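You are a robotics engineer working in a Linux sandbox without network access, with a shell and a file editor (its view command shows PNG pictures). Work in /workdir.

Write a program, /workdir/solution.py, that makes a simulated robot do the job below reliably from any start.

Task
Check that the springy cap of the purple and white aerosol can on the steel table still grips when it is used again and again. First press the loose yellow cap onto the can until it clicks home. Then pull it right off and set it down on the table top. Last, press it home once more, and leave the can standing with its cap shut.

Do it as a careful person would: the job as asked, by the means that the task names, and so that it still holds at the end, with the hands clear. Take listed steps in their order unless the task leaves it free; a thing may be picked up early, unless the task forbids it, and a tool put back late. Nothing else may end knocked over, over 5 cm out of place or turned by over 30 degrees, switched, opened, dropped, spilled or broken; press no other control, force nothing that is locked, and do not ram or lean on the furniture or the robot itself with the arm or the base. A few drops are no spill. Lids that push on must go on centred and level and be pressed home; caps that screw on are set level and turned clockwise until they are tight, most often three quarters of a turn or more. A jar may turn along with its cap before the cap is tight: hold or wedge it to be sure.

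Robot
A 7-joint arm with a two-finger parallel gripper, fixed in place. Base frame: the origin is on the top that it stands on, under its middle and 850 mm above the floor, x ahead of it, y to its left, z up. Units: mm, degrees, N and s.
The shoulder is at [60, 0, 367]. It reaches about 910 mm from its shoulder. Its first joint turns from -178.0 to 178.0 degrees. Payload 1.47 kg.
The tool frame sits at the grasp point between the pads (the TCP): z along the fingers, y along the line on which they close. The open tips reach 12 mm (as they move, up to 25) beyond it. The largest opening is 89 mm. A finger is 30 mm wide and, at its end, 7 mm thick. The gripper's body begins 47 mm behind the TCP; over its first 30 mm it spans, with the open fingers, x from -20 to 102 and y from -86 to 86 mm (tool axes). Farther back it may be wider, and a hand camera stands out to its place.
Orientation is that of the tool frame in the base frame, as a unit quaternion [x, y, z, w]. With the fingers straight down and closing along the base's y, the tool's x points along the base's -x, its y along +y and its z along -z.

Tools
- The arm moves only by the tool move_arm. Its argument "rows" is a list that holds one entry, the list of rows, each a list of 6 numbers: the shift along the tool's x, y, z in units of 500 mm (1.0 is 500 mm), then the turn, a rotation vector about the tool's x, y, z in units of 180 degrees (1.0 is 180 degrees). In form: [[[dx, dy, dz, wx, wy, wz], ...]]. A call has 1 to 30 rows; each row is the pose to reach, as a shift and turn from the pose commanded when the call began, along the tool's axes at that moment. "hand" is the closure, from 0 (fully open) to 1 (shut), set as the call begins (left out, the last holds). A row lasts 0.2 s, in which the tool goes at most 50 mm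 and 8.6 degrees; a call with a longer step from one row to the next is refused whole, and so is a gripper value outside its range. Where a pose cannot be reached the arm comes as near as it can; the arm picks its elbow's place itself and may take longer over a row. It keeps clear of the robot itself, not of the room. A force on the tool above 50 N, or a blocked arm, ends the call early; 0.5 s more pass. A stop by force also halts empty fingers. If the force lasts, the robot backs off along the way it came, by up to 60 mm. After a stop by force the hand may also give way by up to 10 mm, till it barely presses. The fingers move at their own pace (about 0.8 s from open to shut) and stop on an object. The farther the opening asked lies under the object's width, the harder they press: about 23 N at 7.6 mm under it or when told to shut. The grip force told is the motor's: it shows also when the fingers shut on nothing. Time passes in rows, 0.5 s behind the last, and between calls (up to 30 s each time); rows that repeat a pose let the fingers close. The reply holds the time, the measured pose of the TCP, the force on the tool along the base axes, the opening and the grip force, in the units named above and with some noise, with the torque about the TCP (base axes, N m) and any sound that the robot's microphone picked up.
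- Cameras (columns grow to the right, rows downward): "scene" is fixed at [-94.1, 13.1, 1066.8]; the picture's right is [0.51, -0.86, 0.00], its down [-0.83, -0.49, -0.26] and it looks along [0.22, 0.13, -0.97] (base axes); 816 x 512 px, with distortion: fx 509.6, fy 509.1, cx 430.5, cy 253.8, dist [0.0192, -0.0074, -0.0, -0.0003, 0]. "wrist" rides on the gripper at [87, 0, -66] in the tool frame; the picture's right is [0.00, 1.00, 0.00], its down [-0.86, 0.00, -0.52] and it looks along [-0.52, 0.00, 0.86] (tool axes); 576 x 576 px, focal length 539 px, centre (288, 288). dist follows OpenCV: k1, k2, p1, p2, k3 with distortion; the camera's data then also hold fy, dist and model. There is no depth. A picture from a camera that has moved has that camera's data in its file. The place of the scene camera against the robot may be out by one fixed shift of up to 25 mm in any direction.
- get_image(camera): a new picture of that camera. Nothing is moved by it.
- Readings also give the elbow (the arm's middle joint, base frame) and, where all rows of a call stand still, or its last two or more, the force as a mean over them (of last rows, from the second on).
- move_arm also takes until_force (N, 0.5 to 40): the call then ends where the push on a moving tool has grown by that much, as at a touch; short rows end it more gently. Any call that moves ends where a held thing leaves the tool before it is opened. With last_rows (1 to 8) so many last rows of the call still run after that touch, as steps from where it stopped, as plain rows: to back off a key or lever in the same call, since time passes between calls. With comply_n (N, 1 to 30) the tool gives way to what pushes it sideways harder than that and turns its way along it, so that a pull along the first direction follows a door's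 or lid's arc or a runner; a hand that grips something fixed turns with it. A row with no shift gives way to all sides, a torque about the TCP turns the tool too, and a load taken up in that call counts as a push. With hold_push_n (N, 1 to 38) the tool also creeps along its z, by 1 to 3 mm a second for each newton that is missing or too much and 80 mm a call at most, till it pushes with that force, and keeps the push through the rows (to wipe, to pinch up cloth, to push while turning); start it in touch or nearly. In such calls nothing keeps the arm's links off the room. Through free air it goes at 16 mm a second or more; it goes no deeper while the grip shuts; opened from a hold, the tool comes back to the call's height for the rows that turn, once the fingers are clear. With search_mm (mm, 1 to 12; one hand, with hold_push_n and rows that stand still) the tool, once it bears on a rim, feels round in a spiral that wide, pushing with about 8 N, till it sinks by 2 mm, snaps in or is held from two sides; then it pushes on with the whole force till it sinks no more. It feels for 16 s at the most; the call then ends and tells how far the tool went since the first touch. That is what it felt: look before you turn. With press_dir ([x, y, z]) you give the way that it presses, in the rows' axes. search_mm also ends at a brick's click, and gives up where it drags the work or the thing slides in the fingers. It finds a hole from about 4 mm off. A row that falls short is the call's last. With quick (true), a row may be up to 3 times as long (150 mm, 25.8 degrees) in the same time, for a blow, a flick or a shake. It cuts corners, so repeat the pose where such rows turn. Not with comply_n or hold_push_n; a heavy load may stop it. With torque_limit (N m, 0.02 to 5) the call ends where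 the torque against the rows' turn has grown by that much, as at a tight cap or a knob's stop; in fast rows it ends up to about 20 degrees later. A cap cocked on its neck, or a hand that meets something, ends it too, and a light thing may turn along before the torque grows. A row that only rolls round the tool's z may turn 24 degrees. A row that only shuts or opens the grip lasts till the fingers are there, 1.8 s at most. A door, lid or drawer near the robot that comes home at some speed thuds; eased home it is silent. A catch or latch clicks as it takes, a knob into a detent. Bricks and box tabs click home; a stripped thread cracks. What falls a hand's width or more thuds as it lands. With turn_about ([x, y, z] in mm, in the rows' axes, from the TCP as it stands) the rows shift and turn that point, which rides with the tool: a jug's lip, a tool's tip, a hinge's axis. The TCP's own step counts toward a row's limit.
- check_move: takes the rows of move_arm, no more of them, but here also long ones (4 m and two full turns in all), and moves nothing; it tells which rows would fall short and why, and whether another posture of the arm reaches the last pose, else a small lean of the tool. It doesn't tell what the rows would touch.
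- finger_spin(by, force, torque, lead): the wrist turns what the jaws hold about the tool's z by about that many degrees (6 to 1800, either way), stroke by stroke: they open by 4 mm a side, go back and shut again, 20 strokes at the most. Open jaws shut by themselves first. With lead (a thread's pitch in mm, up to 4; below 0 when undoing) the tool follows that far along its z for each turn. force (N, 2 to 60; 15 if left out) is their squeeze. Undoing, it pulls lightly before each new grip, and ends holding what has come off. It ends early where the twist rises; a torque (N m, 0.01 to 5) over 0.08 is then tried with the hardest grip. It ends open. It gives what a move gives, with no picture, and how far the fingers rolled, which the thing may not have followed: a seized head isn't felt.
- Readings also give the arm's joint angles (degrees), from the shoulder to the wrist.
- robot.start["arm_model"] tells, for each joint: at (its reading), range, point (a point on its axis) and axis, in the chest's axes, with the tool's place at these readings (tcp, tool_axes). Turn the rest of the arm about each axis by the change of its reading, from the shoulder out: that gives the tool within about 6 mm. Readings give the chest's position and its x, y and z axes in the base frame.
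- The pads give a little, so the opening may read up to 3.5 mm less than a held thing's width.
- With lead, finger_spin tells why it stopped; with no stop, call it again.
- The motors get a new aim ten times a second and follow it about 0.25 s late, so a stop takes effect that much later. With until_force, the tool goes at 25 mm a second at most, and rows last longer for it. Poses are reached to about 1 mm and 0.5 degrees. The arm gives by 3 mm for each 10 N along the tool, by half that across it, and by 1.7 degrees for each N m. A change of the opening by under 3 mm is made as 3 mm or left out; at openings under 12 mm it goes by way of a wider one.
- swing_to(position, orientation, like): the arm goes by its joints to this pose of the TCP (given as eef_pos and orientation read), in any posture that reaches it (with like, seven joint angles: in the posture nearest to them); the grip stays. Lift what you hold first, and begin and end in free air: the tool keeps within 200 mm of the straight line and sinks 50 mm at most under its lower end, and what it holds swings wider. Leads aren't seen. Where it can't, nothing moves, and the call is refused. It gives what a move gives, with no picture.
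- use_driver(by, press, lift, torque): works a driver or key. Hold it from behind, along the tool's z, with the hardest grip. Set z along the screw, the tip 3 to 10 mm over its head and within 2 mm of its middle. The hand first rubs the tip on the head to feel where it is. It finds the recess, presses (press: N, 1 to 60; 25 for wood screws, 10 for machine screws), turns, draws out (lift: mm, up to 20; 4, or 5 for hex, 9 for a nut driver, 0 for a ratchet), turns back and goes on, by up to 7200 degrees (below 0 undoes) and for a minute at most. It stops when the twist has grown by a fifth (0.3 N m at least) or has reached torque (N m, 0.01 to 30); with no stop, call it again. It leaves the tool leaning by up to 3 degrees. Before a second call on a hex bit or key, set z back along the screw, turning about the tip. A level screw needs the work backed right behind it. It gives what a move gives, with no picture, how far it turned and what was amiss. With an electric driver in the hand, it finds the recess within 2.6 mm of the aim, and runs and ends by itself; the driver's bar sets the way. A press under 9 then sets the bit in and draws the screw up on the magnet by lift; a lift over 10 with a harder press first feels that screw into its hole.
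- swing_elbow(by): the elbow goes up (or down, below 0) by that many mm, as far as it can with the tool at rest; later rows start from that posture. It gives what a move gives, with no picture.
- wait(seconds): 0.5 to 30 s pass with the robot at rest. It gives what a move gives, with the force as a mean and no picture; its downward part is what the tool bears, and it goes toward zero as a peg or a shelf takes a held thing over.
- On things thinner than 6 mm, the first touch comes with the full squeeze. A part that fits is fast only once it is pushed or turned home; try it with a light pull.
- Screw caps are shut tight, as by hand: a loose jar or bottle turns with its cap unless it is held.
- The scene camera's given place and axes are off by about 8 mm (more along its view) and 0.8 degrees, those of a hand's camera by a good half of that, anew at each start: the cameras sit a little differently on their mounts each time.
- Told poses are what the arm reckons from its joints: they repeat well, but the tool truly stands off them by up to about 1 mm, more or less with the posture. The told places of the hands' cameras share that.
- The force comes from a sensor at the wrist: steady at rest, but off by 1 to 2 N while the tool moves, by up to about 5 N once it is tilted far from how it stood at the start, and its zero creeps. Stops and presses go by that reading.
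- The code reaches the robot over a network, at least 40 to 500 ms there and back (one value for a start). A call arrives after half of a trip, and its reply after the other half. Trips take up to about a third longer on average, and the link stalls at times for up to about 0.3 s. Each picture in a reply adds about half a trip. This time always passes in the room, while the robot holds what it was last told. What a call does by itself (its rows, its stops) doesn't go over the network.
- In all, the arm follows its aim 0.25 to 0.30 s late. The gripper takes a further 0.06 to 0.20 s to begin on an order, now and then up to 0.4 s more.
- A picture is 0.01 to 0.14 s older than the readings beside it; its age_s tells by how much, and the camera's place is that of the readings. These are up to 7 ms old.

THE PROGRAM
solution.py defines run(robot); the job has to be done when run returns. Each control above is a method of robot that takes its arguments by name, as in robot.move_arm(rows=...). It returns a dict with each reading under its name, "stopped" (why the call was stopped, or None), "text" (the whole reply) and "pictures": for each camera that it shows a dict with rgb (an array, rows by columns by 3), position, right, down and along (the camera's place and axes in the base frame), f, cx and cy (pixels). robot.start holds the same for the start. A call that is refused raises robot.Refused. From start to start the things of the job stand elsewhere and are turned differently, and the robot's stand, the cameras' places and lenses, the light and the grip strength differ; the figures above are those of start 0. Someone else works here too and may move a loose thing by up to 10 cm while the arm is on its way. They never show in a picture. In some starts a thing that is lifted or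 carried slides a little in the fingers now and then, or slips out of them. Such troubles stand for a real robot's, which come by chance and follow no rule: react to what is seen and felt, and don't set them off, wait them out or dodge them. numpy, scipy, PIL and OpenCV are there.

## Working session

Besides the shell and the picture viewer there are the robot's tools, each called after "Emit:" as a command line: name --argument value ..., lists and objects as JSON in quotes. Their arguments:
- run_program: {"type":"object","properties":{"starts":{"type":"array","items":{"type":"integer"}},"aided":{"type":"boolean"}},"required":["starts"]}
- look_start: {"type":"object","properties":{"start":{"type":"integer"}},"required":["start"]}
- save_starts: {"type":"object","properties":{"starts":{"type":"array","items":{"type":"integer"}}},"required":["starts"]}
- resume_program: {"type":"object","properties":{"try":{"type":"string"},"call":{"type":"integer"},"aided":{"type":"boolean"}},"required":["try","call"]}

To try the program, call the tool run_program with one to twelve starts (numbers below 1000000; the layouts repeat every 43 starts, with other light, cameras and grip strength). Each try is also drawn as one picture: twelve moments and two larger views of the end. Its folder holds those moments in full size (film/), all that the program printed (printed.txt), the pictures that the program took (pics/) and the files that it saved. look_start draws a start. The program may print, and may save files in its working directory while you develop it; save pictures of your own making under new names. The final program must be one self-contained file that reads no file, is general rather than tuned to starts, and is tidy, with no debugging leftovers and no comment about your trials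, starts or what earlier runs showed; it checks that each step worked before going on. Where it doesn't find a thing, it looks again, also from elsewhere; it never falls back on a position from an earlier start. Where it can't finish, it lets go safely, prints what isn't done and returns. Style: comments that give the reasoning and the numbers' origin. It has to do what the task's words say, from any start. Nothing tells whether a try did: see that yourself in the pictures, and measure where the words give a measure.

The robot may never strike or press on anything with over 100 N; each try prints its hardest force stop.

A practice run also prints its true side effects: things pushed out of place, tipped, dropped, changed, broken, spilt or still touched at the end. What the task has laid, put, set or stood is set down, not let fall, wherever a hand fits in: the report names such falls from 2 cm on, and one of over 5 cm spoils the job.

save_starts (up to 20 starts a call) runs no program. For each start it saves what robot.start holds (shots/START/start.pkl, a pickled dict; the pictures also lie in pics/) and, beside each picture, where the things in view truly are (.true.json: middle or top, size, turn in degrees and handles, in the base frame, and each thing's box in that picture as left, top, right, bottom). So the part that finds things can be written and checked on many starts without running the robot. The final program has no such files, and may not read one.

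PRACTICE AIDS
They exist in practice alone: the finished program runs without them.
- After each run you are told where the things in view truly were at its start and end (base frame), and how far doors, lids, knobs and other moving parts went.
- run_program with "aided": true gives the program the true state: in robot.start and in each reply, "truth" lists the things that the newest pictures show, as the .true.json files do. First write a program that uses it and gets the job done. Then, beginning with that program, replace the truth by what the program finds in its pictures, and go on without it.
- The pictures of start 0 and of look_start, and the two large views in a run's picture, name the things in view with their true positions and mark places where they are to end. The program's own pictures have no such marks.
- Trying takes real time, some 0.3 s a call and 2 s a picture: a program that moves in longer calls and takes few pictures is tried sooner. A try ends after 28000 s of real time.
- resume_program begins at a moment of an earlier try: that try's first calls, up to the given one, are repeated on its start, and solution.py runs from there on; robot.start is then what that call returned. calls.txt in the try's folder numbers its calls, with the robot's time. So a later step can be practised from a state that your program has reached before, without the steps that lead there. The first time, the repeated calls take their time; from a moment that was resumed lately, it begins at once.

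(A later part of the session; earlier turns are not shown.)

```bash
cd /workdir; cat dev/dbg.py; cat dev/brief.py; cat dev/mk.sh; ls dev runs | head -120
```

```text
# ---- development logging (not part of the final program)
import sys, json
np.set_printoptions(precision=1, suppress=True, linewidth=200)
MODEL = {'at': [61.01, -27.9, -29.81, 118.78, -13.46, 86.06, -144.97], 'range': [[-175.0, 175.0], [-116.0, 118.0], [-175.0, 175.0], [-3.0, 181.0], [-175.0, 175.0], [-95.0, 178.0], [-175.0, 175.0]], 'point': [[60.0, 0.0, 0.0], [60.0, 0.0, 0.0], [-6.5, -119.9, 259.0], [35.9, -97.4, 280.3], [330.1, 87.4, 331.6], [330.1, 87.4, 331.6], [392.2, 131.1, 234.5]], 'axis': [[0.0, 0.0, 1.0], [-0.8747, 0.4847, 0.0], [-0.2268, -0.4093, 0.8838], [-0.546, 0.8049, 0.2326], [0.8161, 0.5737, -0.0697], [-0.5751, 0.8181, 0.0004], [-0.001, -0.0002, -1.0]], 'slides': [False, False, False, False, False, False, False], 'tcp': [392.0, 131.1, 84.7], 'tool_axes': [[-1.0, -0.0014, 0.001], [-0.0014, 1.0, -0.0002], [-0.001, -0.0002, -1.0]]}
class Spy:
    def __init__(s, r):
        s.r = r; s.start = r.start; s.Refused = r.Refused; s.n = 0; s.start.setdefault('arm_model', MODEL); s.truth = {}; s.log = []; s.last = r.start
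    def where(s):
        f = sys._getframe(2); names = []
        while f and f.f_code.co_name != 'run':
            if f.f_code.co_name not in ('follow', 'move', 'shift', 'g', '<genexpr>', 'swing', 'swing_round', 'look'): names.append(f.f_code.co_name)
            f = f.f_back
        return '/'.join(names[::-1]).replace('go_over/go_over', 'go_over').replace('go_over_can/', '')
    def __getattr__(s, name):
        def g(**k):
            s.n += 1
            if s.n > 700: raise RuntimeError('too many calls')
            try: o = getattr(s.r, name)(**k)
            except s.r.Refused as e:
                print(s.n, s.where(), 'REFUSED', name, str(e)[:100], np.round(k.get('like', 0))); raise
            if name == 'get_image':
                s.truth = {t['name']: t for t in o.get('truth', []) or [] if t['name'] in ('lid', 'aerosol can')}
                s.log.append(dict(n=s.n, cam=k['camera'], where=s.where(), truth=s.truth, p=list(s.last['eef_pos']), q=list(s.last['orientation']), w=s.last['grip_width']))
                json.dump(s.log, open('piclog.json', 'w'), default=lambda a: np.asarray(a).tolist())
                print(s.n, s.where(), 'PIC', k['camera'], [(n[:3], t['centre'], t['tilt']) for n, t in s.truth.items()])
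            elif name == 'check_move':
                if 'short' in o['text']: print(s.n, s.where(), 'CHECK', o['text'][:130])
            elif 'eef_pos' in o:
                s.last = o
                extra = [l[:110] for l in o['text'].split('\n') if l.startswith('heard') or 'reach' in l]
                print(s.n, 't%.0f' % o['time'], s.where() + ('' if name == 'move_arm' else '/' + name), np.array(o['eef_pos']), 'F', np.array(o.get('mean force', o['force'])), 'w', o['grip_width'], 'g', o['grasp_force'],
                      np.round(o['joint angles']).astype(int) if 'go_over' in s.where() or name == 'swing_to' else '', (o['stopped'] or '')[:64], extra or '')
            return o
        return g
def _debug(self, tag, f):
    print('    ', tag, *([f.foot, np.degrees(f.axis[:2]), 'sup', f.support] if isinstance(f, Fit) else [f]))
Job.debug = _debug
_run = run
def run(robot):
    _run(Spy(robot))
import sys,glob,re
# short account of each run
for run in sorted(sum((glob.glob('/workdir/runs/%s*'%a) for a in sys.argv[1:]),[])):
    L=open(run+'/printed.txt').read().split('\n');out=[];strokes=0;t='?';last=None
    for i,l in enumerate(L):
        m=re.match(r'(\d+) t(\d+) (\S*) \[(.*?)\]',l)
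        if m:
            n,t,w,p=m.groups();p=[round(float(x)) for x in p.split()];tail=w.split('/')[-1]
            if tail=='press_cap' and p[2]<260:
                d=[x for x in L[max(0,i-2):i] if 'diff' in x];out.append('%s:PRESS%s'%(n,'+' if 'snap' in l else '-FAIL z%d%s'%(p[2],d[-1].split('diff')[1] if d else '')))
            elif 'heard' in l:out.append('%s:%s@%s'%(n,l.split('heard')[1][2:-2],tail)+('%d'%((strokes)//2) if 'rub' in w else str(p)))
            if tail=='rub':strokes+=1
            if 'reach' in l:out.append('%s:SHORT@%s'%(n,w))
            if tail=='swing_to' and p[2]>600:out.append('^')
            if 'left the tool' in l:out.append('%s:LOST@%s'%(n,w))
            elif 'stopped' in l and not any(w.endswith(x) for x in('press_cap','stand_can','set_down_cap')):out.append('%s:STOP@%s'%(n,w))
            if 'pick_cap/set_down_cap/grip' in w:out.append('%s:TIP'%n)
            elif 'press_cap/set_down_cap/grip' in w:out.append('%s:REGRIP'%n)
        elif 'PIC scene' in l:out.append('%s:F'%l.split()[0])
        elif ' CHECK ' in l or 'REFUSED' in l:out.append('%s:%s'%(l.split()[0],l.split()[2][:3]))
        elif l and not l[0].isdigit() and not l.startswith('    '):out.append(l[:100])
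    print(run.split('/')[-1],'t',t,'pics',sum('PIC' in l for l in L),' '.join(out)[:600])
cat /workdir/dev/main.py /workdir/dev/dbg.py > /workdir/solution.py
dev:
brief.py
data.py
dbg.py
e1.py
e2.py
e3.py
e4.py
e5.py
kin.py
lib.py
m.jpg
main.py
main_v1.py
main_v2.py
mk.sh
mont.py
ov.py
plate.py
pre.py
r.jpg
rect.py
room.py
sheet.py
sheet0.jpg
sheet1.jpg
sheet2.jpg
sheet3.jpg
t1.py
t10.py
t2.py
t3.py
t4.py
t5.py
t6.py
t7.py
t8.py
t9.py
unwrap.py
vis.py

runs:
002_start1
005_start28
006_start28
007_start28
008_start28
009_start28
010_start28
011_start28
012_start28
013_start28
014_start28
015_start28
016_start28
017_start28
018_start28
019_start28
020_start28
021_start28
022_start28
023_start16
023_start22
023_start31
023_start35
023_start5
024_start28
025_start28
026_start28
027_start28
028_start28
029_start28
030_start28
031_start28
032_start28
033_start28
034_start28
035_start28
036_start28
037_start35
038_start0
038_start1
039_start10
039_start2
039_start22
039_start27
039_start3
039_start35
040_start35
041_start35
042_start10
043_start10
044_start22
045_start18
045_start27
045_start35
045_start42
046_start18
046_start27
046_start3
047_start1
047_start18
047_start27
047_start3
```

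```bash
cd /workdir; cut -c1-230 runs/047_start1/printed.txt | grep -v '^    ' | sed -n 1,150p; ls runs/047_start1
```

```text
1 find PIC scene [('aer', [36.0, -226.0, 115.0], 0), ('lid', [269.0, -127.0, 30.0], 0)]
2 t3 find/draw_in [ 261.5 -137.6  319.5] F [-0.1  0.   0.3] w 88.8 g 0.1   
3 t6 find/swing_to [  59.6 -125.4  694.9] F [ 0.2  0.  -0.5] w 88.8 g 0.1 [-89 -26   0  71   0 148   0]  
4 t8 find/swing_to [185.   0. 695.] F [ 0.1  0.3 -0.1] w 88.8 g 0.0 [  0 -26   0  70   0 148   0]  
5 t11 find/swing_to [271.4  37.3 320.3] F [ 0.  -0.2  0.2] w 88.8 g 0.1 [ 23 -54   0 159 -12  78 -74]  
6 find/note PIC wrist [('aer', [36.0, -226.0, 115.0], 0), ('lid', [269.0, -127.0, 30.0], 0)]
7 find PIC scene [('aer', [36.0, -226.0, 115.0], 0), ('lid', [269.0, -127.0, 30.0], 0)]
8 t13 find/swing_to [269.2 -48.5 319.6] F [0.1 0.  0. ] w 88.8 g 0.0 [  0 -54  -1 160 -13  78 -74]  
9 find/note PIC wrist [('aer', [36.0, -226.0, 115.0], 0), ('lid', [269.0, -127.0, 30.0], 0)]
10 find PIC scene [('aer', [36.0, -226.0, 115.0], 0), ('lid', [269.0, -127.0, 30.0], 0)]
11 t15 find/swing_to [239.8 117.4 319.8] F [ 0.  -0.1 -0.3] w 88.8 g 0.0 [ 46 -54   0 159 -12  77 -74]  
12 find/note PIC wrist [('aer', [36.0, -226.0, 115.0], 0), ('lid', [269.0, -127.0, 30.0], 0)]
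13 find PIC scene [('aer', [36.0, -226.0, 115.0], 0), ('lid', [269.0, -127.0, 30.0], 0)]
14 t18 find/swing_to [ 233.6 -126.6  320.3] F [ 0.3  0.  -0.2] w 88.8 g 0.0 [ -8 -55 -12 158 -21  81 -64]  
15 find/note PIC wrist [('aer', [36.0, -226.0, 115.0], 0), ('lid', [269.0, -127.0, 30.0], 0)]
16 t21 press_cap/pick_cap/grasp_cap/go_over/swing_to [185.3   0.1 695.1] F [ 0.6 -0.1 -0.3] w 88.8 g 0.0 [  0 -26   0  70   0 148   0]  
17 t24 press_cap/pick_cap/grasp_cap/go_over/swing_to [  59.8 -125.   695.1] F [ 0.1  0.2 -0.3] w 88.8 g 0.0 [-89 -26   0  70   0 148   0]  
18 t27 press_cap/pick_cap/grasp_cap/go_over/swing_to [ 240.2 -111.5  319.6] F [0.2 0.1 0.2] w 88.8 g 0.2 [ -76  -75   41  158   29   87 -115]  
19 press_cap/pick_cap/grasp_cap/go_over/reaches CHECK would fall short: row 4 (row 4: the arm would meet the robot's body; short by 61.0 mm and 0.0 degrees; another posture of the arm 
20 t28 press_cap/pick_cap/grasp_cap/go_over/swing_to [ 230.  -105.5  320.1] F [ 0.4  0.1 -0.1] w 88.8 g 0.2 [-77 -73  41 156  27  90 -96]  
21 press_cap/pick_cap/grasp_cap/go_over/reaches CHECK would fall short: row 4 (row 4: the arm would meet the robot's body; short by 40.0 mm and 0.0 degrees; another posture of the arm 
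22 press_cap/pick_cap/grasp_cap/go_over REFUSED swing_to it found no way there; nothing moved [-82. -60.  28. 156.  31.  92.  31.]
23 press_cap/pick_cap/grasp_cap/go_over REFUSED swing_to it found no way there; nothing moved [-82. -61.  27. 157.  33.  90.  50.]
24 t31 press_cap/pick_cap/grasp_cap/go_over/swing_to [  60.3 -124.8  694.9] F [ 0.1  0.2 -0.4] w 88.8 g 0.1 [-90 -26   0  71   0 148   0]  
25 t33 press_cap/pick_cap/grasp_cap/go_over/swing_to [184.9   0.2 694.8] F [ 0.2 -0.2  0.2] w 88.8 g 0.0 [  0 -26   0  71   0 148   0]  
26 t36 press_cap/pick_cap/grasp_cap/go_over/swing_to [ 240.3 -111.6  320.3] F [ 0.4 -0.2  0.2] w 88.8 g 0.1 [ -8 -54  -9 158 -18  81 -62]  
28 t37 press_cap/pick_cap/grasp_cap/go_over [ 263.3 -126.1  269.9] F [ 0.6 -0.4  0.2] w 88.8 g 0.0 [ -8 -44 -13 162 -22  67 -61]  
29 t43 press_cap/pick_cap/grasp_cap [ 263.6 -125.6  139.5] F [ 0.5 -0.1  0.2] w 88.8 g 0.1   
30 press_cap/pick_cap/grasp_cap/note PIC wrist [('aer', [36.0, -226.0, 115.0], 0), ('lid', [269.0, -127.0, 30.0], 0)]
31 t45 press_cap/pick_cap/grasp_cap [ 271.2 -122.1  100.2] F [ 0.6 -0.3 -0.1] w 88.8 g 0.1   
32 t48 press_cap/pick_cap/grasp_cap [ 271.7 -122.6   33.4] F [ 0.4 -0.1  0.1] w 88.8 g 0.1   
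33 t50 press_cap/pick_cap/grasp_cap/grip [ 271.8 -122.6   33.6] F [ 0.5 -0.2  1.1] w 62.0 g 4.7   
34 t51 press_cap/pick_cap/grasp_cap [ 270.2 -121.7   77.7] F [ 0.3  0.3 -0.1] w 62.0 g 4.8   
35 t53 press_cap/go_over/draw_in [ 242.3 -106.1  319.3] F [ 0.8 -0.2 -0.1] w 62.0 g 4.9 [ -8 -54  -7 159 -17  80 -62]  
36 t56 press_cap/go_over/swing_to [185.    0.6 694.9] F [0.3 0.1 0.1] w 62.0 g 5.1 [  0 -26   0  71   0 148   0]  
37 t58 press_cap/go_over/swing_to [ 134.6 -100.2  695. ] F [ 0.8  0.6 -0.1] w 61.2 g 3.2 [-53 -26   0  71   0 148   0] the held thing left the tool; the commanded pose is now the meas 
38 press_cap/go_over REFUSED swing_to it found no way there; nothing moved [-83. -53.   0. 159. -12.  78. -70.]
39 press_cap/go_over REFUSED swing_to it found no way there; nothing moved [-84. -55.   0. 161. -12.  74. -90.]
40 press_cap/go_over REFUSED swing_to it found no way there; nothing moved [-107.  -52.   -0.  158.   10.   82.   52.]
41 t60 press_cap/go_over/swing_to [  60.2 -125.3  694.8] F [ 0.1  0.2 -0.2] w 61.2 g 4.2 [-90 -26   0  70   0 148   1]  
42 t62 press_cap/go_over/swing_to [184.7  -0.  694.6] F [ 0.5 -0.5 -0.2] w 61.2 g 3.2 [  0 -26   0  71   0 148   0]  
43 t64 press_cap/go_over/swing_to [  39.1 -199.   319.9] F [-0.1  0.2 -0.1] w 61.2 g 3.0 [ -9 -86 -43 151 -44 118   3]  
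45 t66 press_cap/go_over [  36.8 -221.3  305.4] F [ 0.4  0.2 -0.1] w 61.2 g 3.5 [ -8 -84 -48 150 -49 116   1]  
46 press_cap/line_up PIC wrist [('aer', [36.0, -226.0, 115.0], 0), ('lid', [32.0, -219.0, 299.0], 4)]
47 t68 press_cap/line_up [  39.8 -226.7  251.8] F [ 0.2  0.  -0.1] w 64.0 g 10.3   
48 press_cap/line_up PIC wrist [('aer', [36.0, -226.0, 115.0], 0), ('lid', [36.0, -225.0, 246.0], 4)]
49 t70 press_cap/line_up [  42.1 -228.8  254.3] F [-0.1  0.  -0.2] w 64.4 g 11.0   
50 press_cap/line_up PIC wrist [('aer', [36.0, -226.0, 115.0], 0), ('lid', [38.0, -227.0, 248.0], 4)]
51 t74 press_cap [  42.1 -229.1  236.3] F [0.6 0.1 1.2] w 64.4 g 26.8  stopped in row 15: the force on the tool changed by as much as w ['heard: snap']
52 t76 press_cap/release/grip [  42.1 -228.8  236.4] F [ 0.2  0.  -0.3] w 88.4 g 0.0   
53 t77 press_cap/release [  42.5 -227.8  295. ] F [ 0.  -0.1 -0.5] w 88.4 g 0.0   
54 pull_cap/grip_can/shut_can PIC wrist [('aer', [35.0, -225.0, 115.0], 0), ('lid', [35.0, -225.0, 230.0], 0)]
55 t78 pull_cap/grip_can [  40.1 -228.4  289.5] F [ 0.5 -0.2 -0.1] w 88.4 g 0.0   
56 t82 pull_cap/grip_can [  41.2 -227.9  233.2] F [ 0.1 -0.1 -0.2] w 88.4 g 0.0   
57 t84 pull_cap/grip_can/grip [  41.1 -228.   233.2] F [-0.1 -0.4  0.1] w 64.4 g 24.9   
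58 t86 pull_cap/lift [  40.5 -228.9  242.9] F [ 0.2 -0.2 -5.2] w 64.4 g 25.0   
59 t86 pull_cap/carry [  41.5 -227.6  243.2] F [ 0.1  0.  -5.5] w 64.4 g 25.3   
60 t87 pull_cap/carry [  41.1 -220.7  243.4] F [ 0.  -0.3 -5.1] w 64.4 g 24.9   
61 t88 pull_cap/carry [  40.3 -212.7  242.3] F [-0.1  0.3 -5.4] w 64.4 g 25.3   
62 t89 pull_cap/carry [  40.8 -206.2  243. ] F [-0.6  0.1 -5.1] w 64.4 g 24.8   
63 t90 pull_cap/carry [  40.9 -198.6  243.1] F [ 0.1 -0.2 -5.3] w 64.4 g 25.0   
64 t90 pull_cap/carry [  40.3 -191.   242.9] F [ 0.  -0.2 -5.9] w 64.4 g 24.8   
65 t92 pull_cap/carry [  40.4 -184.   243.4] F [ 0.  -0.1 -5.3] w 64.4 g 25.4   
66 t92 pull_cap/carry [  40.6 -175.9  242. ] F [ 0.  -0.2 -5.1] w 64.4 g 25.2   
67 t94 pull_cap/carry [  39.6 -169.6  242.6] F [ 0.1 -0.3 -4.9] w 64.4 g 25.2   
68 t96 pull_cap/rub/stand_can [  39.3 -169.3  233.8] F [ 0.   0.1 -5.2] w 64.4 g 25.2  stopped in row 8: the force on the tool changed by as much as wa 
69 t97 pull_cap/rub [  39.5 -169.1  237.3] F [ 0.  -0.  -5.2] w 64.4 g 25.4   
70 t101 pull_cap/rub [  39.5 -166.2  247.4] F [-0.1  0.  -5.2] w 64.4 g 25.1   
71 t102 pull_cap/rub [  38.9 -170.5  238.9] F [-0.1  0.  -5.1] w 64.4 g 25.5   
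72 t105 pull_cap/rub [  39.9 -165.   247.1] F [ 0.1 -1.1 -5.8] w 64.4 g 24.6   
73 t106 pull_cap/rub [  39.3 -168.1  238. ] F [-0.1  0.1 -5.2] w 64.4 g 25.1   
74 t110 pull_cap/rub [  38.9 -163.8  247.8] F [-0.1 -1.3 -6. ] w 64.4 g 25.3   
75 t111 pull_cap/rub [  39.1 -166.8  237.4] F [ 0.   0.1 -5.5] w 64.4 g 24.4   
76 t114 pull_cap/rub [  39.4 -164.1  247.8] F [ 0.  -1.3 -5.8] w 64.4 g 24.7   
77 t116 pull_cap/rub [  39.5 -166.   238.4] F [-0.6 -0.2 -5.3] w 64.4 g 24.9   
78 t119 pull_cap/rub [  39.4 -162.3  247.3] F [ 0.1 -1.8 -6.2] w 64.4 g 25.6   
79 t120 pull_cap/rub [  38.8 -165.5  237.7] F [ 0.1  0.1 -5.3] w 64.4 g 25.0   
80 t124 pull_cap/rub [  39.7 -162.5  248.2] F [ 0.1 -1.3 -5.9] w 64.4 g 25.0   
81 t125 pull_cap/rub [  39.5 -165.1  237.7] F [ 0.1 -0.1 -5. ] w 64.4 g 25.0   
82 t128 pull_cap/rub [  39.4 -161.2  247.5] F [-0.1 -1.6 -6.2] w 64.4 g 25.3   
83 t129 pull_cap/rub [  38.7 -164.3  237.9] F [ 0.   0.  -5.5] w 64.4 g 25.1   
84 t133 pull_cap/rub [  39.4 -160.5  248. ] F [ 0.1 -1.3 -6.1] w 64.4 g 25.5   
85 t134 pull_cap/rub [  39.5 -163.   237.2] F [ 0.1 -0.1 -5.3] w 64.4 g 25.2   
86 t137 pull_cap/rub [  39.  -160.1  248.2] F [ 0.3 -1.5 -6.1] w 64.4 g 25.0   
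87 t138 pull_cap/rub [  39.4 -163.2  237.6] F [ 0.2 -0.5 -5.2] w 64.4 g 25.0   
88 t142 pull_cap/rub [  39.8 -158.8  248.3] F [ 0.1 -2.2 -6.5] w 64.4 g 24.6   
89 t143 pull_cap/rub [  38.7 -162.3  237.6] F [ 0.1  0.  -5.5] w 64.4 g 25.0   
90 t146 pull_cap/rub [  39.9 -160.6  247.4] F [-0.1 -0.8 -5.3] w 64.4 g 24.9   
91 t147 pull_cap/rub [  38.8 -164.   238.5] F [ 0.1 -0.4 -4.8] w 64.4 g 25.2   
92 t150 pull_cap/rub [  39.7 -160.   247.3] F [ 0.1 -1.5 -6. ] w 64.4 g 25.1   
93 t152 pull_cap/rub [  38.6 -162.9  237.6] F [ 0.   0.  -5.2] w 64.4 g 25.3   
94 t155 pull_cap/rub [  39.9 -159.4  247.5] F [ 0.2 -1.6 -5.7] w 64.4 g 25.1   
95 t156 pull_cap/rub [  38.8 -161.8  238.2] F [ 0.1 -0.3 -5.2] w 64.4 g 24.8   
96 t159 pull_cap/rub [  39.8 -158.7  248.2] F [ 0.2 -1.8 -6. ] w 64.4 g 25.4   
97 t160 pull_cap/rub [  39.4 -161.4  238.2] F [-0.1 -0.4 -5.1] w 64.4 g 25.4   
98 t162 pull_cap/cap_is_off/lift [  39.2 -161.9  247.6] F [-0.1  0.  -5.2] w 64.4 g 24.7   
99 t163 pull_cap [  38.7 -165.5  247.5] F [ 0.2  0.1 -5.1] w 64.4 g 25.3   
100 t166 pull_cap/stand_can [  38.7 -166.6  234. ] F [-0.4 -0.5 -3.1] w 64.4 g 25.1  stopped in row 12: the force on the tool changed by as much as w 
101 t168 pull_cap/release/grip [  38.4 -165.8  234. ] F [ 0.1 -0.3 -0.5] w 88.8 g 0.1   
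102 t170 pull_cap/release [  38.9 -164.8  294.9] F [ 0.1 -0.1 -0.7] w 88.8 g 0.1   
103 pull_cap/grip_can/shut_can PIC wrist [('aer', [40.0, -167.0, 115.0], 0), ('lid', [40.0, -167.0, 230.0], 0)]
104 t171 pull_cap/grip_can [  39.  -174.3  289.7] F [-0.2 -0.2 -0.2] w 88.8 g 0.1   
105 t174 pull_cap/grip_can [  39.5 -173.4  233.5] F [-0.  -0.  -0.1] w 88.8 g 0.1   
106 t176 pull_cap/grip_can/grip [  39.4 -173.5  233.6] F [-0.5  0.   0.1] w 64.4 g 24.6   
107 t178 pull_cap/lift [  39.7 -173.8  243.2] F [-0.   0.1 -5.3] w 64.4 g 25.2   
108 t179 pull_cap/carry [  39.2 -168.6  243.4] F [ 0.  -0.2 -5.4] w 64.4 g 25.2   
109 t181 pull_cap/rub/stand_can [  39.8 -168.3  234.3] F [ 0.  -0.4 -5. ] w 64.4 g 24.9  stopped in row 7: the force on the tool changed by as much as wa 
110 t182 pull_cap/rub [  39.3 -169.4  237.8] F [-0.1 -0.1 -5.2] w 64.4 g 25.1   
111 t186 pull_cap/rub [  39.7 -164.8  249.7] F [ 0.  -0.1 -0.4] w 64.4 g 25.1   ['heard: pop']
112 t188 pull_cap [  40.2 -164.9  304. ] F [ 0.1  0.  -0.4] w 64.4 g 0.5   
113 pull_cap/note PIC wrist [('aer', [39.0, -163.0, 115.0], 0), ('lid', [41.0, -158.0, 301.0], 0)]
114 t190 grip [  40.2 -164.8  303.7] F [ 0.1  0.1 -0.4] w 88.8 g 0.2   
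115 find PIC scene [('aer', [39.0, -163.0, 115.0], 0), ('lid', [39.0, -163.0, 231.0], 0)]
116 t191 find/draw_in [  40.2 -164.5  319.8] F [ 0.1 -0.2 -0.7] w 88.8 g 0.1   
117 t194 find/swing_to [ 105.8 -210.2  319.7] F [ 0.2 -0.3  0.1] w 88.8 g 0.0 [ -9 -72 -37 155 -42 102 -37]  
118 find/note PIC wrist [('aer', [39.0, -163.0, 115.0], 0), ('lid', [39.0, -163.0, 231.0], 0)]
119 t197 pick_cap/grasp_cap/go_over/swing_to [185.   -0.  695.4] F [ 0.  -0.4  0. ] w 88.8 g 0.1 [ -1 -26   0  70   0 148   0]  
120 t199 pick_cap/grasp_cap/go_over/swing_to [  59.9 -125.1  694.6] F [ 0.2 -0.2 -0.2] w 88.8 g 0.0 [-90 -26   0  71   0 148   0]  
121 t202 pick_cap/grasp_cap/go_over/swing_to [  42.4 -179.1  320. ] F [-0.2 -0.5 -0.1] w 88.8 g 0.1 [-98 -51   2 156   1  87  -2]  
123 t203 pick_cap/grasp_cap/go_over [  44.6 -161.1  319.8] F [ 0.  -0.3 -0.2] w 88.8 g 0.0 [-98 -56   2 158   1  90  -1]  
124 t204 pick_cap/grasp_cap [  44.5 -161.2  319.9] F [ 0.2 -0.3 -0.2] w 88.8 g 0.1   
125 pick_cap/grasp_cap/note PIC wrist [('aer', [39.0, -163.0, 115.0], 0), ('lid', [39.0, -163.0, 231.0], 0)]
126 pick_cap/grasp_cap/find PIC scene [('aer', [39.0, -163.0, 115.0], 0), ('lid', [39.0, -163.0, 231.0], 0)]
127 pick_cap/grasp_cap/find REFUSED swing_to it found no way there; nothing moved [ -82.  -62.   29.  159.   13.   78. -102.]
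128 pick_cap/grasp_cap/find PIC scene [('aer', [39.0, -163.0, 115.0], 0), ('lid', [39.0, -163.0, 231.0], 0)]
129 pick_cap/grasp_cap/find REFUSED swing_to it found no way there; nothing moved [ -82.  -62.   28.  159.   13.   78. -101.]
130 pick_cap/grasp_cap/find PIC scene [('aer', [39.0, -163.0, 115.0], 0), ('lid', [39.0, -163.0, 231.0], 0)]
131 t207 pick_cap/grasp_cap/find/swing_to [ -20.7 -199.8  319.8] F [-0.3 -0.2 -0.3] w 88.8 g 0.1 [-124  -54   -1  159   11   77   75]  
132 pick_cap/grasp_cap/find/note PIC wrist [('aer', [39.0, -163.0, 115.0], 0), ('lid', [39.0, -163.0, 231.0], 0)]
133 pick_cap/grasp_cap/find PIC scene [('aer', [39.0, -163.0, 115.0], 0), ('lid', [39.0, -163.0, 231.0], 0)]
134 pick_cap/grasp_cap/find REFUSED swing_to it found no way there; nothing moved [-82. -55.  10. 160.  -4.  76. -83.]
135 pick_cap/grasp_cap/find PIC scene [('aer', [39.0, -163.0, 115.0], 0), ('lid', [39.0, -163.0, 231.0], 0)]
136 t210 pick_cap/grasp_cap/find/swing_to [  64.1 -214.9  319.4] F [-0.1  0.  -0.1] w 88.8 g 0.0 [-100  -54   -1  159   11   77   76]  
137 pick_cap/grasp_cap/find/note PIC wrist [('aer', [39.0, -163.0, 115.0], 0), ('lid', [39.0, -163.0, 231.0], 0)]
138 pick_cap/grasp_cap/find PIC scene [('aer', [39.0, -163.0, 115.0], 0), ('lid', [39.0, -163.0, 231.0], 0)]
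139 t213 pick_cap/grasp_cap/find/swing_to [  59.9 -124.6  694.9] F [ 0.1 -0.1 -0.2] w 88.8 g 0.0 [-90 -26   0  71   0 147   0]  
140 t216 pick_cap/grasp_cap/find/swing_to [184.4   0.1 695. ] F [ 0.3 -0.1  0. ] w 88.8 g 0.1 [  0 -26   0  70   0 148   0]  
141 t218 pick_cap/grasp_cap/find/swing_to [271.7  36.9 319.8] F [ 0.1 -0.5  0. ] w 88.8 g 0.2 [ 23 -54   0 159 -12  78 -75]  
142 pick_cap/grasp_cap/find/note PIC wrist [('aer', [39.0, -163.0, 115.0], 0), ('lid', [39.0, -163.0, 231.0], 0)]
143 pick_cap/grasp_cap/find PIC scene [('aer', [39.0, -163.0, 115.0], 0), ('lid', [39.0, -163.0, 231.0], 0)]
144 t220 pick_cap/grasp_cap/find/swing_to [240.7 117.3 320.1] F [ 0.2 -0.5 -0.1] w 88.8 g 0.0 [ 46 -54   0 159 -12  77 -74]  
145 pick_cap/grasp_cap/find/note PIC wrist [('aer', [39.0, -163.0, 115.0], 0), ('lid', [39.0, -163.0, 231.0], 0)]
146 pick_cap/grasp_cap/find PIC scene [('aer', [39.0, -163.0, 115.0], 0), ('lid', [39.0, -163.0, 231.0], 0)]
147 t221 pick_cap/grasp_cap/find/swing_to [179.7 178.3 319.8] F [-0.1 -0.4  0. ] w 88.8 g 0.0 [ 68 -54   0 159 -12  77 -75]  
148 pick_cap/grasp_cap/find/note PIC wrist [('aer', [39.0, -163.0, 115.0], 0), ('lid', [39.0, -163.0, 231.0], 0)]
149 pick_cap/grasp_cap/find PIC scene [('aer', [39.0, -163.0, 115.0], 0), ('lid', [39.0, -163.0, 231.0], 0)]
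150 t223 pick_cap/grasp_cap/find/swing_to [101.2 211.  320.1] F [ 0.3 -0.6  0. ] w 88.8 g 0.0 [ 90 -54   1 159 -11  77 -75]  
151 pick_cap/grasp_cap/find/note PIC wrist [('aer', [39.0, -163.0, 115.0], 0), ('lid', [39.0, -163.0, 231.0], 0)]
152 pick_cap/grasp_cap/find PIC scene []
153 t227 pick_cap/grasp_cap/find/swing_to [253.7  94.3 319.5] F [ 0.2 -0.2 -0.3] w 88.8 g 0.0 [ 12 -54   1 159  13  77  73]  
calls.txt
film
film.png
piclog.json
pics
printed.txt
solution.py
```

```bash
cd /workdir; cat dev/t7.py; python3 dev/t7.py; cat dev/kin.py; cat dev/room.py; cat dev/t9.py
```

```text
from room import load,frame,ids
from main import *
np.set_printoptions(precision=0,suppress=True,linewidth=200)
for i in ids[:42]:
    d,T=load(i);o,R,a=frame(T);can=np.array(T['aerosol can']['centre'][:2]);f=lambda p:(p[...,:2]-o)@R
    via,spot,n=plan_rub(can,[o,can]);J=f(FIRST_AXIS)
    print('%2d'%i,'cap',np.array(polar(o)),'can',np.array(polar(can)),'spot',np.array(polar(spot)),'start',np.array(polar(np.array(d['eef_pos']))),round(d['eef_pos'][2]),np.array(d['joint angles'])[[0,1,2,6]],'wall az %.0f d %.0f'%(wrap(a+90),220-J[1]),'tow',np.array(polar(o+R@[-7,140])),'cam',np.array(d['pictures']['scene']['position']))
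 0 cap [ 91. 269.] can [ 53. 234.] spot [ 59. 214.] start [ 22. 357.] 452 [  61.  -28.  -30. -145.] wall az 45 d 408 tow [ 76. 384.] cam [ -94.   13. 1067.]
 1 cap [-31. 245.] can [-96. 227.] spot [-100.  164.] start [-34. 348.] 468 [-42. -25.   6. 143.] wall az -45 d 458 tow [-35. 383.] cam [ 162. -278. 1058.]
 2 cap [ 84. 306.] can [ 58. 208.] spot [ 58. 208.] start [15. 93.] 188 [  9. -58.   6.  -9.] wall az 45 d 458 tow [ 73. 427.] cam [ -14.  417. 1048.]
 3 cap [ 76. 277.] can [ 33. 407.] spot [ 49. 169.] start [ 50. 279.] 370 [  41.  -40.    7. -135.] wall az 45 d 458 tow [ 67. 406.] cam [ 176.   12. 1065.]
 4 cap [-31. 245.] can [-79. 242.] spot [-75. 168.] start [-25. 337.] 381 [-32. -28.   6. 152.] wall az -45 d 458 tow [-35. 383.] cam [  -8. -244. 1051.]
 5 cap [ 24. 242.] can [-38. 209.] spot [-47. 161.] start [ 35. 341.] 425 [  54.  -28.  -15. -138.] wall az 0 d 440 tow [ 17. 376.] cam [ 243.  464. 1356.]
 6 cap [ 91. 269.] can [ 49. 309.] spot [ 59. 214.] start [ 73. 297.] 462 [  64.  -35.    6. -111.] wall az 45 d 407 tow [ 76. 384.] cam [ 118.   33. 1066.]
 7 cap [ 84. 306.] can [ 44. 203.] spot [ 53. 181.] start [ 60. 358.] 435 [  52.  -24.    6. -122.] wall az 45 d 458 tow [ 73. 427.] cam [-340.  381. 1349.]
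 8 cap [-82. 283.] can [-96. 171.] spot [-97. 163.] start [-83. 346.] 427 [-90. -26.   6.  94.] wall az -90 d 500 tow [-84. 423.] cam [-269. -130. 1025.]
 9 cap [ 76. 277.] can [ 26. 328.] spot [ 43. 151.] start [ 84. 389.] 471 [ 77. -17.   6. -98.] wall az 45 d 458 tow [ 67. 406.] cam [ 102.  195. 1075.]
10 cap [-82. 283.] can [-80. 192.] spot [-77. 166.] start [-54. 364.] 416 [-59. -22.   4. 125.] wall az -90 d 500 tow [-84. 423.] cam [ 142. -273. 1078.]
11 cap [ 76. 277.] can [ 58. 259.] spot [ 57. 201.] start [ 17. 345.] 372 [  85.  -47.  -50. -130.] wall az 45 d 457 tow [ 67. 406.] cam [-184.  -47. 1008.]
12 cap [ 31. 197.] can [-15. 317.] spot [-43. 151.] start [-29. 356.] 383 [-40. -24.   9. 147.] wall az 0 d 390 tow [ 19. 328.] cam [ 167.  229. 1055.]
13 cap [  0. 220.] can [-76. 200.] spot [-75. 168.] start [-42. 453.] 440 [-29.  -5. -13. 138.] wall az 0 d 440 tow [  1. 360.] cam [-121. -248. 1014.]
14 cap [  0. 220.] can [-58. 207.] spot [-68. 175.] start [-15. 334.] 403 [-33. -30.  14. 158.] wall az 0 d 440 tow [  1. 360.] cam [ -61. -309. 1011.]
15 cap [-69. 247.] can [-99. 195.] spot [-100.  164.] start [-90. 315.] 341 [-96. -32.   5.  88.] wall az -90 d 450 tow [-75. 383.] cam [ 236.  -32. 1072.]
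16 cap [ 13. 226.] can [-47. 207.] spot [-47. 161.] start [-28. 409.] 387 [-49. -14.  19. 148.] wall az 0 d 440 tow [  9. 364.] cam [-700. -540.  889.]
17 cap [ 76. 277.] can [ 37. 338.] spot [ 53. 181.] start [ 15. 335.] 378 [  76.  -44.  -45. -135.] wall az 45 d 457 tow [ 67. 406.] cam [  78.   40. 1074.]
18 cap [  0. 220.] can [-78. 226.] spot [-75. 168.] start [-81. 436.] 444 [-83.  -8.   2.  99.] wall az 0 d 440 tow [  1. 360.] cam [ 310.  164. 1059.]
19 cap [ 76. 277.] can [ 48. 255.] spot [ 57. 201.] start [ 42. 345.] 461 [  44.  -25.   -2. -137.] wall az 45 d 457 tow [ 67. 406.] cam [ -71.  172. 1418.]
20 cap [ 76. 277.] can [ 31. 419.] spot [ 47. 163.] start [ -1. 332.] 396 [  81.  -62.  -50. -136.] wall az 45 d 458 tow [ 67. 406.] cam [ 236.   22. 1100.]
21 cap [-55. 242.] can [-88. 222.] spot [-89. 162.] start [-109.  479.] 408 [-109.   -0.    0.   71.] wall az -45 d 458 tow [-50. 380.] cam [ 249. -132. 1065.]
22 cap [ 30. 197.] can [-25. 240.] spot [-43. 151.] start [  2. 260.] 465 [  57.  -53.  -30. -146.] wall az 0 d 390 tow [ 19. 328.] cam [ -44.  231. 1048.]
23 cap [-55. 241.] can [-98. 227.] spot [-103.  166.] start [-54. 281.] 438 [-62. -39.   6. 122.] wall az -45 d 458 tow [-50. 379.] cam [-162.   -3. 1040.]
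24 cap [-55. 241.] can [-92. 185.] spot [-91. 162.] start [-44. 347.] 463 [-34. -25.  -8. 139.] wall az -45 d 458 tow [-50. 379.] cam [-211.  -45. 1033.]
25 cap [ 24. 242.] can [-23. 211.] spot [-43. 151.] start [ 43. 405.] 420 [  37.  -14.    5. -138.] wall az 0 d 440 tow [ 17. 376.] cam [ 353.  -59. 1054.]
26 cap [ 66. 255.] can [ 35. 353.] spot [ 47. 163.] start [ 67. 292.] 390 [  59.  -37.    6. -117.] wall az 45 d 458 tow [ 60. 390.] cam [  84.   26. 1079.]
27 cap [ 66. 255.] can [ 35. 406.] spot [ 47. 163.] start [ 70. 367.] 430 [  63.  -22.    6. -112.] wall az 45 d 458 tow [ 60. 390.] cam [ 331.  133. 1053.]
28 cap [ 84. 306.] can [ 36. 278.] spot [ 51. 175.] start [ 79. 349.] 469 [  70.  -25.    7. -104.] wall az 45 d 458 tow [ 73. 427.] cam [ 131.  128. 1071.]
29 cap [  0. 220.] can [-64. 213.] spot [-68. 175.] start [-34. 430.] 382 [-46.  -9.  10. 144.] wall az 0 d 440 tow [  1. 360.] cam [  86. -284. 1042.]
30 cap [ 30. 197.] can [-25. 308.] spot [-43. 151.] start [  2. 260.] 464 [  57.  -53.  -30. -146.] wall az 0 d 390 tow [ 19. 328.] cam [-144.   68. 1043.]
31 cap [ 84. 306.] can [ 50. 323.] spot [ 59. 214.] start [ 36. 341.] 380 [  52.  -28.  -13. -138.] wall az 45 d 458 tow [ 73. 427.] cam [  86.  323. 1069.]
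32 cap [-31. 244.] can [-79. 190.] spot [-77. 166.] start [-97. 322.] 428 [-104.  -31.    5.   80.] wall az -45 d 457 tow [-35. 383.] cam [ 301. -168. 1062.]
33 cap [ 76. 277.] can [ 35. 341.] spot [ 51. 175.] start [ 10. 386.] 401 [  86.  -41.  -56. -140.] wall az 45 d 457 tow [ 67. 406.] cam [  63.   47. 1089.]
34 cap [-31. 245.] can [-68. 185.] spot [-68. 175.] start [ -6. 336.] 415 [  70.  -54.  -48. -148.] wall az -45 d 458 tow [-35. 383.] cam [ 144.  114. 1055.]
35 cap [-21. 261.] can [-85. 190.] spot [-83. 163.] start [-45. 346.] 367 [-51. -26.   5. 133.] wall az -45 d 458 tow [-28. 395.] cam [ 138. -207. 1058.]
36 cap [  0. 220.] can [-66. 239.] spot [-68. 175.] start [  8. 332.] 440 [  77.  -48.  -44. -139.] wall az 0 d 440 tow [  1. 360.] cam [ 247.  251. 1014.]
37 cap [ 13. 226.] can [-15. 180.] spot [-43. 151.] start [-22. 406.] 361 [-46. -14.  21. 153.] wall az 0 d 440 tow [  9. 364.] cam [  15. -215. 1040.]
38 cap [-55. 242.] can [-100.  216.] spot [-103.  166.] start [-76. 410.] 456 [-80. -13.   4. 103.] wall az -45 d 458 tow [-50. 380.] cam [-237.  -54. 1022.]
40 cap [ 30. 197.] can [-17. 298.] spot [-43. 151.] start [ 16. 263.] 465 [  66.  -50.  -28. -136.] wall az 0 d 390 tow [ 19. 328.] cam [-109.   53. 1051.]
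41 cap [-72. 294.] can [-105.  195.] spot [-108.  170.] start [-124.  468.] 419 [-126.   -2.    2.   56.] wall az -90 d 500 tow [-77. 431.] cam [ 190. -275. 1064.]
42 cap [-27. 196.] can [-67. 211.] spot [-68. 175.] start [-92. 389.] 391 [-96. -17.   4.  87.] wall az -45 d 407 tow [-34. 334.] cam [ 194.  154. 1052.]
import numpy as np,pickle
from scipy.spatial.transform import Rotation as Rot
from scipy.optimize import least_squares
np.set_printoptions(precision=0,suppress=True,linewidth=200)
M=pickle.load(open('/workdir/shots/0/start.pkl','rb'))['arm_model']
def fk(q):
    R=np.eye(3);t=np.array([0,0,367.]);pts=[]
    for qi,q0,ax,pt in zip(q,M['at'],M['axis'],M['point']):
        pt=np.array(pt);pts.append(R@pt+t)
        r=Rot.from_rotvec(np.array(ax)*np.radians(qi-q0)).as_matrix()
        t=t+R@(pt-r@pt);R=R@r
    return R@np.array(M['tcp'])+t,R@np.array(M['tool_axes']).T,np.array(pts)
def down(yaw):
    a=np.radians(yaw);x=np.array([np.cos(a),np.sin(a),0]);z=np.array([0,0,-1.]);return np.column_stack([x,np.cross(z,x),z])
def ik(p,R,q0):
    def f(q):
        P,RR,_=fk(q);return np.r_[P-p,200*Rot.from_matrix(RR.T@R).as_rotvec(),q[2]-q0[2]]
    s=least_squares(f,q0);return s.x
if __name__=='__main__':
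    for z in (30,55,230,300,340,400):
        for r in (170,195,220,260,300,350,420):
            q=ik(np.array([60+r,0,z]),down(0),np.array([0,-20,0,150,0,40,0.]));P,R,pts=fk(q)
            print(z,r,q[[1,3,5]],'elbow',(pts[3]-[60,0,0])[[0,2]],'wrist',(pts[5]-[60,0,0])[[0,2]],end=' | ' if r in(170,220,300) else '\n')
import pickle,json,glob,os,numpy as np,cv2
def load(i):
    d=pickle.load(open(f'/workdir/shots/{i}/start.pkl','rb'))
    T={}
    for c in ('scene','wrist'):
        for x in json.load(open(f'/workdir/shots/{i}/pics/000_{c}.true.json'))['things']:T.setdefault(x['name'],x)
    return d,T
def frame(T):
    # room frame: origin cap, y toward wall
    if 'lid' in T:
        a=np.radians(T['lid']['yaw']);o=np.array(T['lid']['centre'][:2])
    elif 'steel side table' in T:
        t=T['steel side table'];a=np.radians(t['yaw']);R=np.array([[np.cos(a),-np.sin(a)],[np.sin(a),np.cos(a)]]);o=np.array(t['top'][:2])+R@[-53,110]
    else:
        t=T['white hand towel'];c=np.array(t['own_corners']);v=c[1,:2]-c[0,:2];a=np.radians(round(np.degrees(np.arctan2(v[1],v[0]))/45)*45)
        R=np.array([[np.cos(a),-np.sin(a)],[np.sin(a),np.cos(a)]]);o=np.array(t['centre'][:2])-R@[-7.5,168]
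    R=np.array([[np.cos(a),-np.sin(a)],[np.sin(a),np.cos(a)]])
    return o,R,np.degrees(a)
def proj(p,P):
    q=np.asarray(P,float)-p['position'];x=q@p['right'];y=q@p['down'];z=q@p['along'];x=x/z;y=y/z
    if 'dist' in p:
        k1,k2,p1,p2,k3=p['dist'];r=x*x+y*y;s=1+k1*r+k2*r*r+k3*r**3
        x,y=x*s+2*p1*x*y+p2*(r+2*x*x),y*s+p1*(r+2*y*y)+2*p2*x*y
    return np.stack([p['f']*x+p['cx'],p.get('fy',p['f'])*y+p['cy']],-1)
ids=sorted(int(os.path.basename(p)) for p in glob.glob('/workdir/shots/*') if os.path.exists(p+'/start.pkl'))
if __name__=='__main__':
    for i in ids:
        d,T=load(i);o,R,a=frame(T);f=lambda p:np.round(R.T@(np.array(p[:2])-o)).astype(int)
        can=np.array(T['aerosol can']['centre'][:2])
        lv=T.get('lever of the door to the golf den')
        print(i,'yaw',a,'cap',np.round(o),'r %.0f'%np.hypot(*(o-[60,0])),'can',can,'r %.0f'%np.hypot(*(can-[60,0])),'| room: can',f(can),'d %.0f'%np.hypot(*f(can)),'J1',f([60,0]),'eef',f(d['eef_pos']),d['eef_pos'][2],'lev',lv and f(lv['pivot']),'q',np.round(d['joint angles']).astype(int))
from main import *
from kin import fk
import pickle,time
np.set_printoptions(precision=0,suppress=True,linewidth=200)
class R: start=pickle.load(open('/workdir/shots/18/start.pkl','rb'))
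A=Arm(R)
def P(az,b,right,high=False):
    pose=pose_at(az,125,695,b) if high else ring_pose(az,b)
    q=A.posture(pose,right,[az,-40,0,130,0,100,-b]);p,Rm,_=fk(q)
    return q,np.linalg.norm(p-pose[0])+np.degrees((Rotation.from_matrix(Rm).inv()*pose[1]).magnitude())
if __name__=='__main__':
  t=time.time();n=0
  for right,azs in((False,(-100,-60,0,90)),(True,(-120,-60,-30))):
    for az in azs:
        print(right,az,*['%s%.0f'%P(az,b,right) for b in(-170,-90,0,90,170)]);n+=5
  print((time.time()-t)/n)
  def sweep(q0,q1):
    out=[]
    for t in np.linspace(0,1,7):
        p,Rm,pts=fk(q0+t*(q1-q0));H=HAND@Rm.T+p;out.append('z%.0f r%.0f H%.0f t%.0f|'%(p[2],polar(p)[1],distance(H,FIRST_AXIS).max(),np.degrees(np.arccos(-Rm[2,2]))))
    print(*out)
  hb=P(0,0,False,True)[0];ha=P(-90,0,True,True)[0];print(hb,ha)
  for a in((60,90,False),(0,0,False),(-80,90,False),(-80,-90,False)):sweep(P(*a)[0],hb)
  for a in((-30,90,True),(-110,-90,True)):sweep(P(*a)[0],ha)
  for a,b in(((60,90,False),(30,-160,False)),((0,40,False),(-85,0,False)),((-31,0,True),(-96,-40,True)),((-80,90,False),(-80,-90,False))):sweep(P(*a)[0],P(*b)[0])
```

```bash
cd /workdir; sed -n '/^112 /,/^138 /p' runs/047_start1/printed.txt | cut -c1-200; cat dev/data.py dev/mont.py; python3 dev/mont.py dev/m.jpg 400 3 $(cd dev; python3 data.py 047_start1 113 118 125 132 137 115)
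```

```text
112 t188 pull_cap [  40.2 -164.9  304. ] F [ 0.1  0.  -0.4] w 64.4 g 0.5   
113 pull_cap/note PIC wrist [('aer', [39.0, -163.0, 115.0], 0), ('lid', [41.0, -158.0, 301.0], 0)]
     can [  38.5 -168.4    3.8] [-0.2 -0.4] sup [0.  0.5 0.8 0.7 0.8 0.9 0.4 1. ]
     seated None
     cap 0.00 None
114 t190 grip [  40.2 -164.8  303.7] F [ 0.1  0.1 -0.4] w 88.8 g 0.2   
115 find PIC scene [('aer', [39.0, -163.0, 115.0], 0), ('lid', [39.0, -163.0, 231.0], 0)]
116 t191 find/draw_in [  40.2 -164.5  319.8] F [ 0.1 -0.2 -0.7] w 88.8 g 0.1   
117 t194 find/swing_to [ 105.8 -210.2  319.7] F [ 0.2 -0.3  0.1] w 88.8 g 0.0 [ -9 -72 -37 155 -42 102 -37]  
118 find/note PIC wrist [('aer', [39.0, -163.0, 115.0], 0), ('lid', [39.0, -163.0, 231.0], 0)]
     can [  43.  -160.1    3.9] [ 0.4 -0.4] sup [0.6 0.6 0.7 0.7 0.6 0.9 0.5 1. ]
     seated [  44.4 -161.   203.7] [-0.5 -0.1] sup [1.  0.7 0.6 0.6]
     diff [-0.2  0.3 -0.2]
     cap 0.93 [  44.4 -161.   203.7] [-0.5 -0.1] sup [1.  0.7 0.6 0.6]
119 t197 pick_cap/grasp_cap/go_over/swing_to [185.   -0.  695.4] F [ 0.  -0.4  0. ] w 88.8 g 0.1 [ -1 -26   0  70   0 148   0]  
120 t199 pick_cap/grasp_cap/go_over/swing_to [  59.9 -125.1  694.6] F [ 0.2 -0.2 -0.2] w 88.8 g 0.0 [-90 -26   0  71   0 148   0]  
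121 t202 pick_cap/grasp_cap/go_over/swing_to [  42.4 -179.1  320. ] F [-0.2 -0.5 -0.1] w 88.8 g 0.1 [-98 -51   2 156   1  87  -2]  
123 t203 pick_cap/grasp_cap/go_over [  44.6 -161.1  319.8] F [ 0.  -0.3 -0.2] w 88.8 g 0.0 [-98 -56   2 158   1  90  -1]  
124 t204 pick_cap/grasp_cap [  44.5 -161.2  319.9] F [ 0.2 -0.3 -0.2] w 88.8 g 0.1   
125 pick_cap/grasp_cap/note PIC wrist [('aer', [39.0, -163.0, 115.0], 0), ('lid', [39.0, -163.0, 231.0], 0)]
     can None
     cap 0.00 None
126 pick_cap/grasp_cap/find PIC scene [('aer', [39.0, -163.0, 115.0], 0), ('lid', [39.0, -163.0, 231.0], 0)]
127 pick_cap/grasp_cap/find REFUSED swing_to it found no way there; nothing moved [ -82.  -62.   29.  159.   13.   78. -102.]
128 pick_cap/grasp_cap/find PIC scene [('aer', [39.0, -163.0, 115.0], 0), ('lid', [39.0, -163.0, 231.0], 0)]
129 pick_cap/grasp_cap/find REFUSED swing_to it found no way there; nothing moved [ -82.  -62.   28.  159.   13.   78. -101.]
130 pick_cap/grasp_cap/find PIC scene [('aer', [39.0, -163.0, 115.0], 0), ('lid', [39.0, -163.0, 231.0], 0)]
131 t207 pick_cap/grasp_cap/find/swing_to [ -20.7 -199.8  319.8] F [-0.3 -0.2 -0.3] w 88.8 g 0.1 [-124  -54   -1  159   11   77   75]  
132 pick_cap/grasp_cap/find/note PIC wrist [('aer', [39.0, -163.0, 115.0], 0), ('lid', [39.0, -163.0, 231.0], 0)]
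     can None
     cap 0.00 None
133 pick_cap/grasp_cap/find PIC scene [('aer', [39.0, -163.0, 115.0], 0), ('lid', [39.0, -163.0, 231.0], 0)]
134 pick_cap/grasp_cap/find REFUSED swing_to it found no way there; nothing moved [-82. -55.  10. 160.  -4.  76. -83.]
135 pick_cap/grasp_cap/find PIC scene [('aer', [39.0, -163.0, 115.0], 0), ('lid', [39.0, -163.0, 231.0], 0)]
136 t210 pick_cap/grasp_cap/find/swing_to [  64.1 -214.9  319.4] F [-0.1  0.  -0.1] w 88.8 g 0.0 [-100  -54   -1  159   11   77   76]  
137 pick_cap/grasp_cap/find/note PIC wrist [('aer', [39.0, -163.0, 115.0], 0), ('lid', [39.0, -163.0, 231.0], 0)]
     can None
     cap 0.00 None
138 pick_cap/grasp_cap/find PIC scene [('aer', [39.0, -163.0, 115.0], 0), ('lid', [39.0, -163.0, 231.0], 0)]
import glob,json,os,numpy as np,cv2
def pic(f):
    j=json.load(open(f[:-4]+'.json'));p={k:(np.array(v) if isinstance(v,list) else v) for k,v in j.items()};p['rgb']=cv2.imread(f)[...,::-1].copy();return p
def entries(run):
    fs=sorted((f for f in glob.glob(run+'/pics/*.png') if not os.path.basename(f).startswith('000')),key=lambda f:int(os.path.basename(f).split('_')[0]))
    if not os.path.exists(run+'/piclog.json'):return []
    L=json.load(open(run+'/piclog.json'))
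    for f,e in zip(fs,L):e['file']=f
    return L
if __name__=='__main__':
    import sys
    print(' '.join(e['file'] for e in entries(sys.argv[1]) if str(e['n']) in sys.argv[2:]))
import sys,cv2,numpy as np,os
# usage: mont.py out size cols files...
out,size,cols=sys.argv[1],int(sys.argv[2]),int(sys.argv[3]);ims=[]
for f in sys.argv[4:]:
    im=cv2.imread(f);h,w=im.shape[:2];s=size/max(h,w);im=cv2.resize(im,None,fx=s,fy=s,interpolation=cv2.INTER_AREA)
    c=np.zeros((size,size,3),np.uint8);c[:im.shape[0],:im.shape[1]]=im[:size,:size]
    p=f.split('/');cv2.putText(c,(p[-3][-8:] if len(p)>2 else '')+' '+p[-1][:9],(3,14),0,.45,(0,0,255),1);ims.append(c)
while len(ims)%cols:ims.append(ims[0]*0)
cv2.imwrite(out,np.vstack([np.hstack(ims[i:i+cols]) for i in range(0,len(ims),cols)]))Traceback (most recent call last):
  File "/workdir/dev/mont.py", line 9, in <module>
    cv2.imwrite(out,np.vstack([np.hstack(ims[i:i+cols]) for i in range(0,len(ims),cols)]))
                    ~~~~~~~~~^^^^^^^^^^^^^^^^^^^^^^^^^^^^^^^^^^^^^^^^^^^^^^^^^^^^^^^^^^^^
    return _nx.concatenate(arrs, 0, dtype=dtype, casting=casting)
           ~~~~~~~~~~~~~~~^^^^^^^^^^^^^^^^^^^^^^^^^^^^^^^^^^^^^^^
ValueError: need at least one array to concatenate
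```

```bash
cd /workdir; cat > dev/see.sh <<'E'
# usage: see.sh run size cols calls...
r=$1; s=$2; c=$3; shift 3
python3 /workdir/dev/mont.py /workdir/dev/m.jpg $s $c $(python3 /workdir/dev/data.py /workdir/runs/$r "$@")
E
sh dev/see.sh 047_start1 400 3 113 118 125 132 137 115
```

```text
(no output)
```

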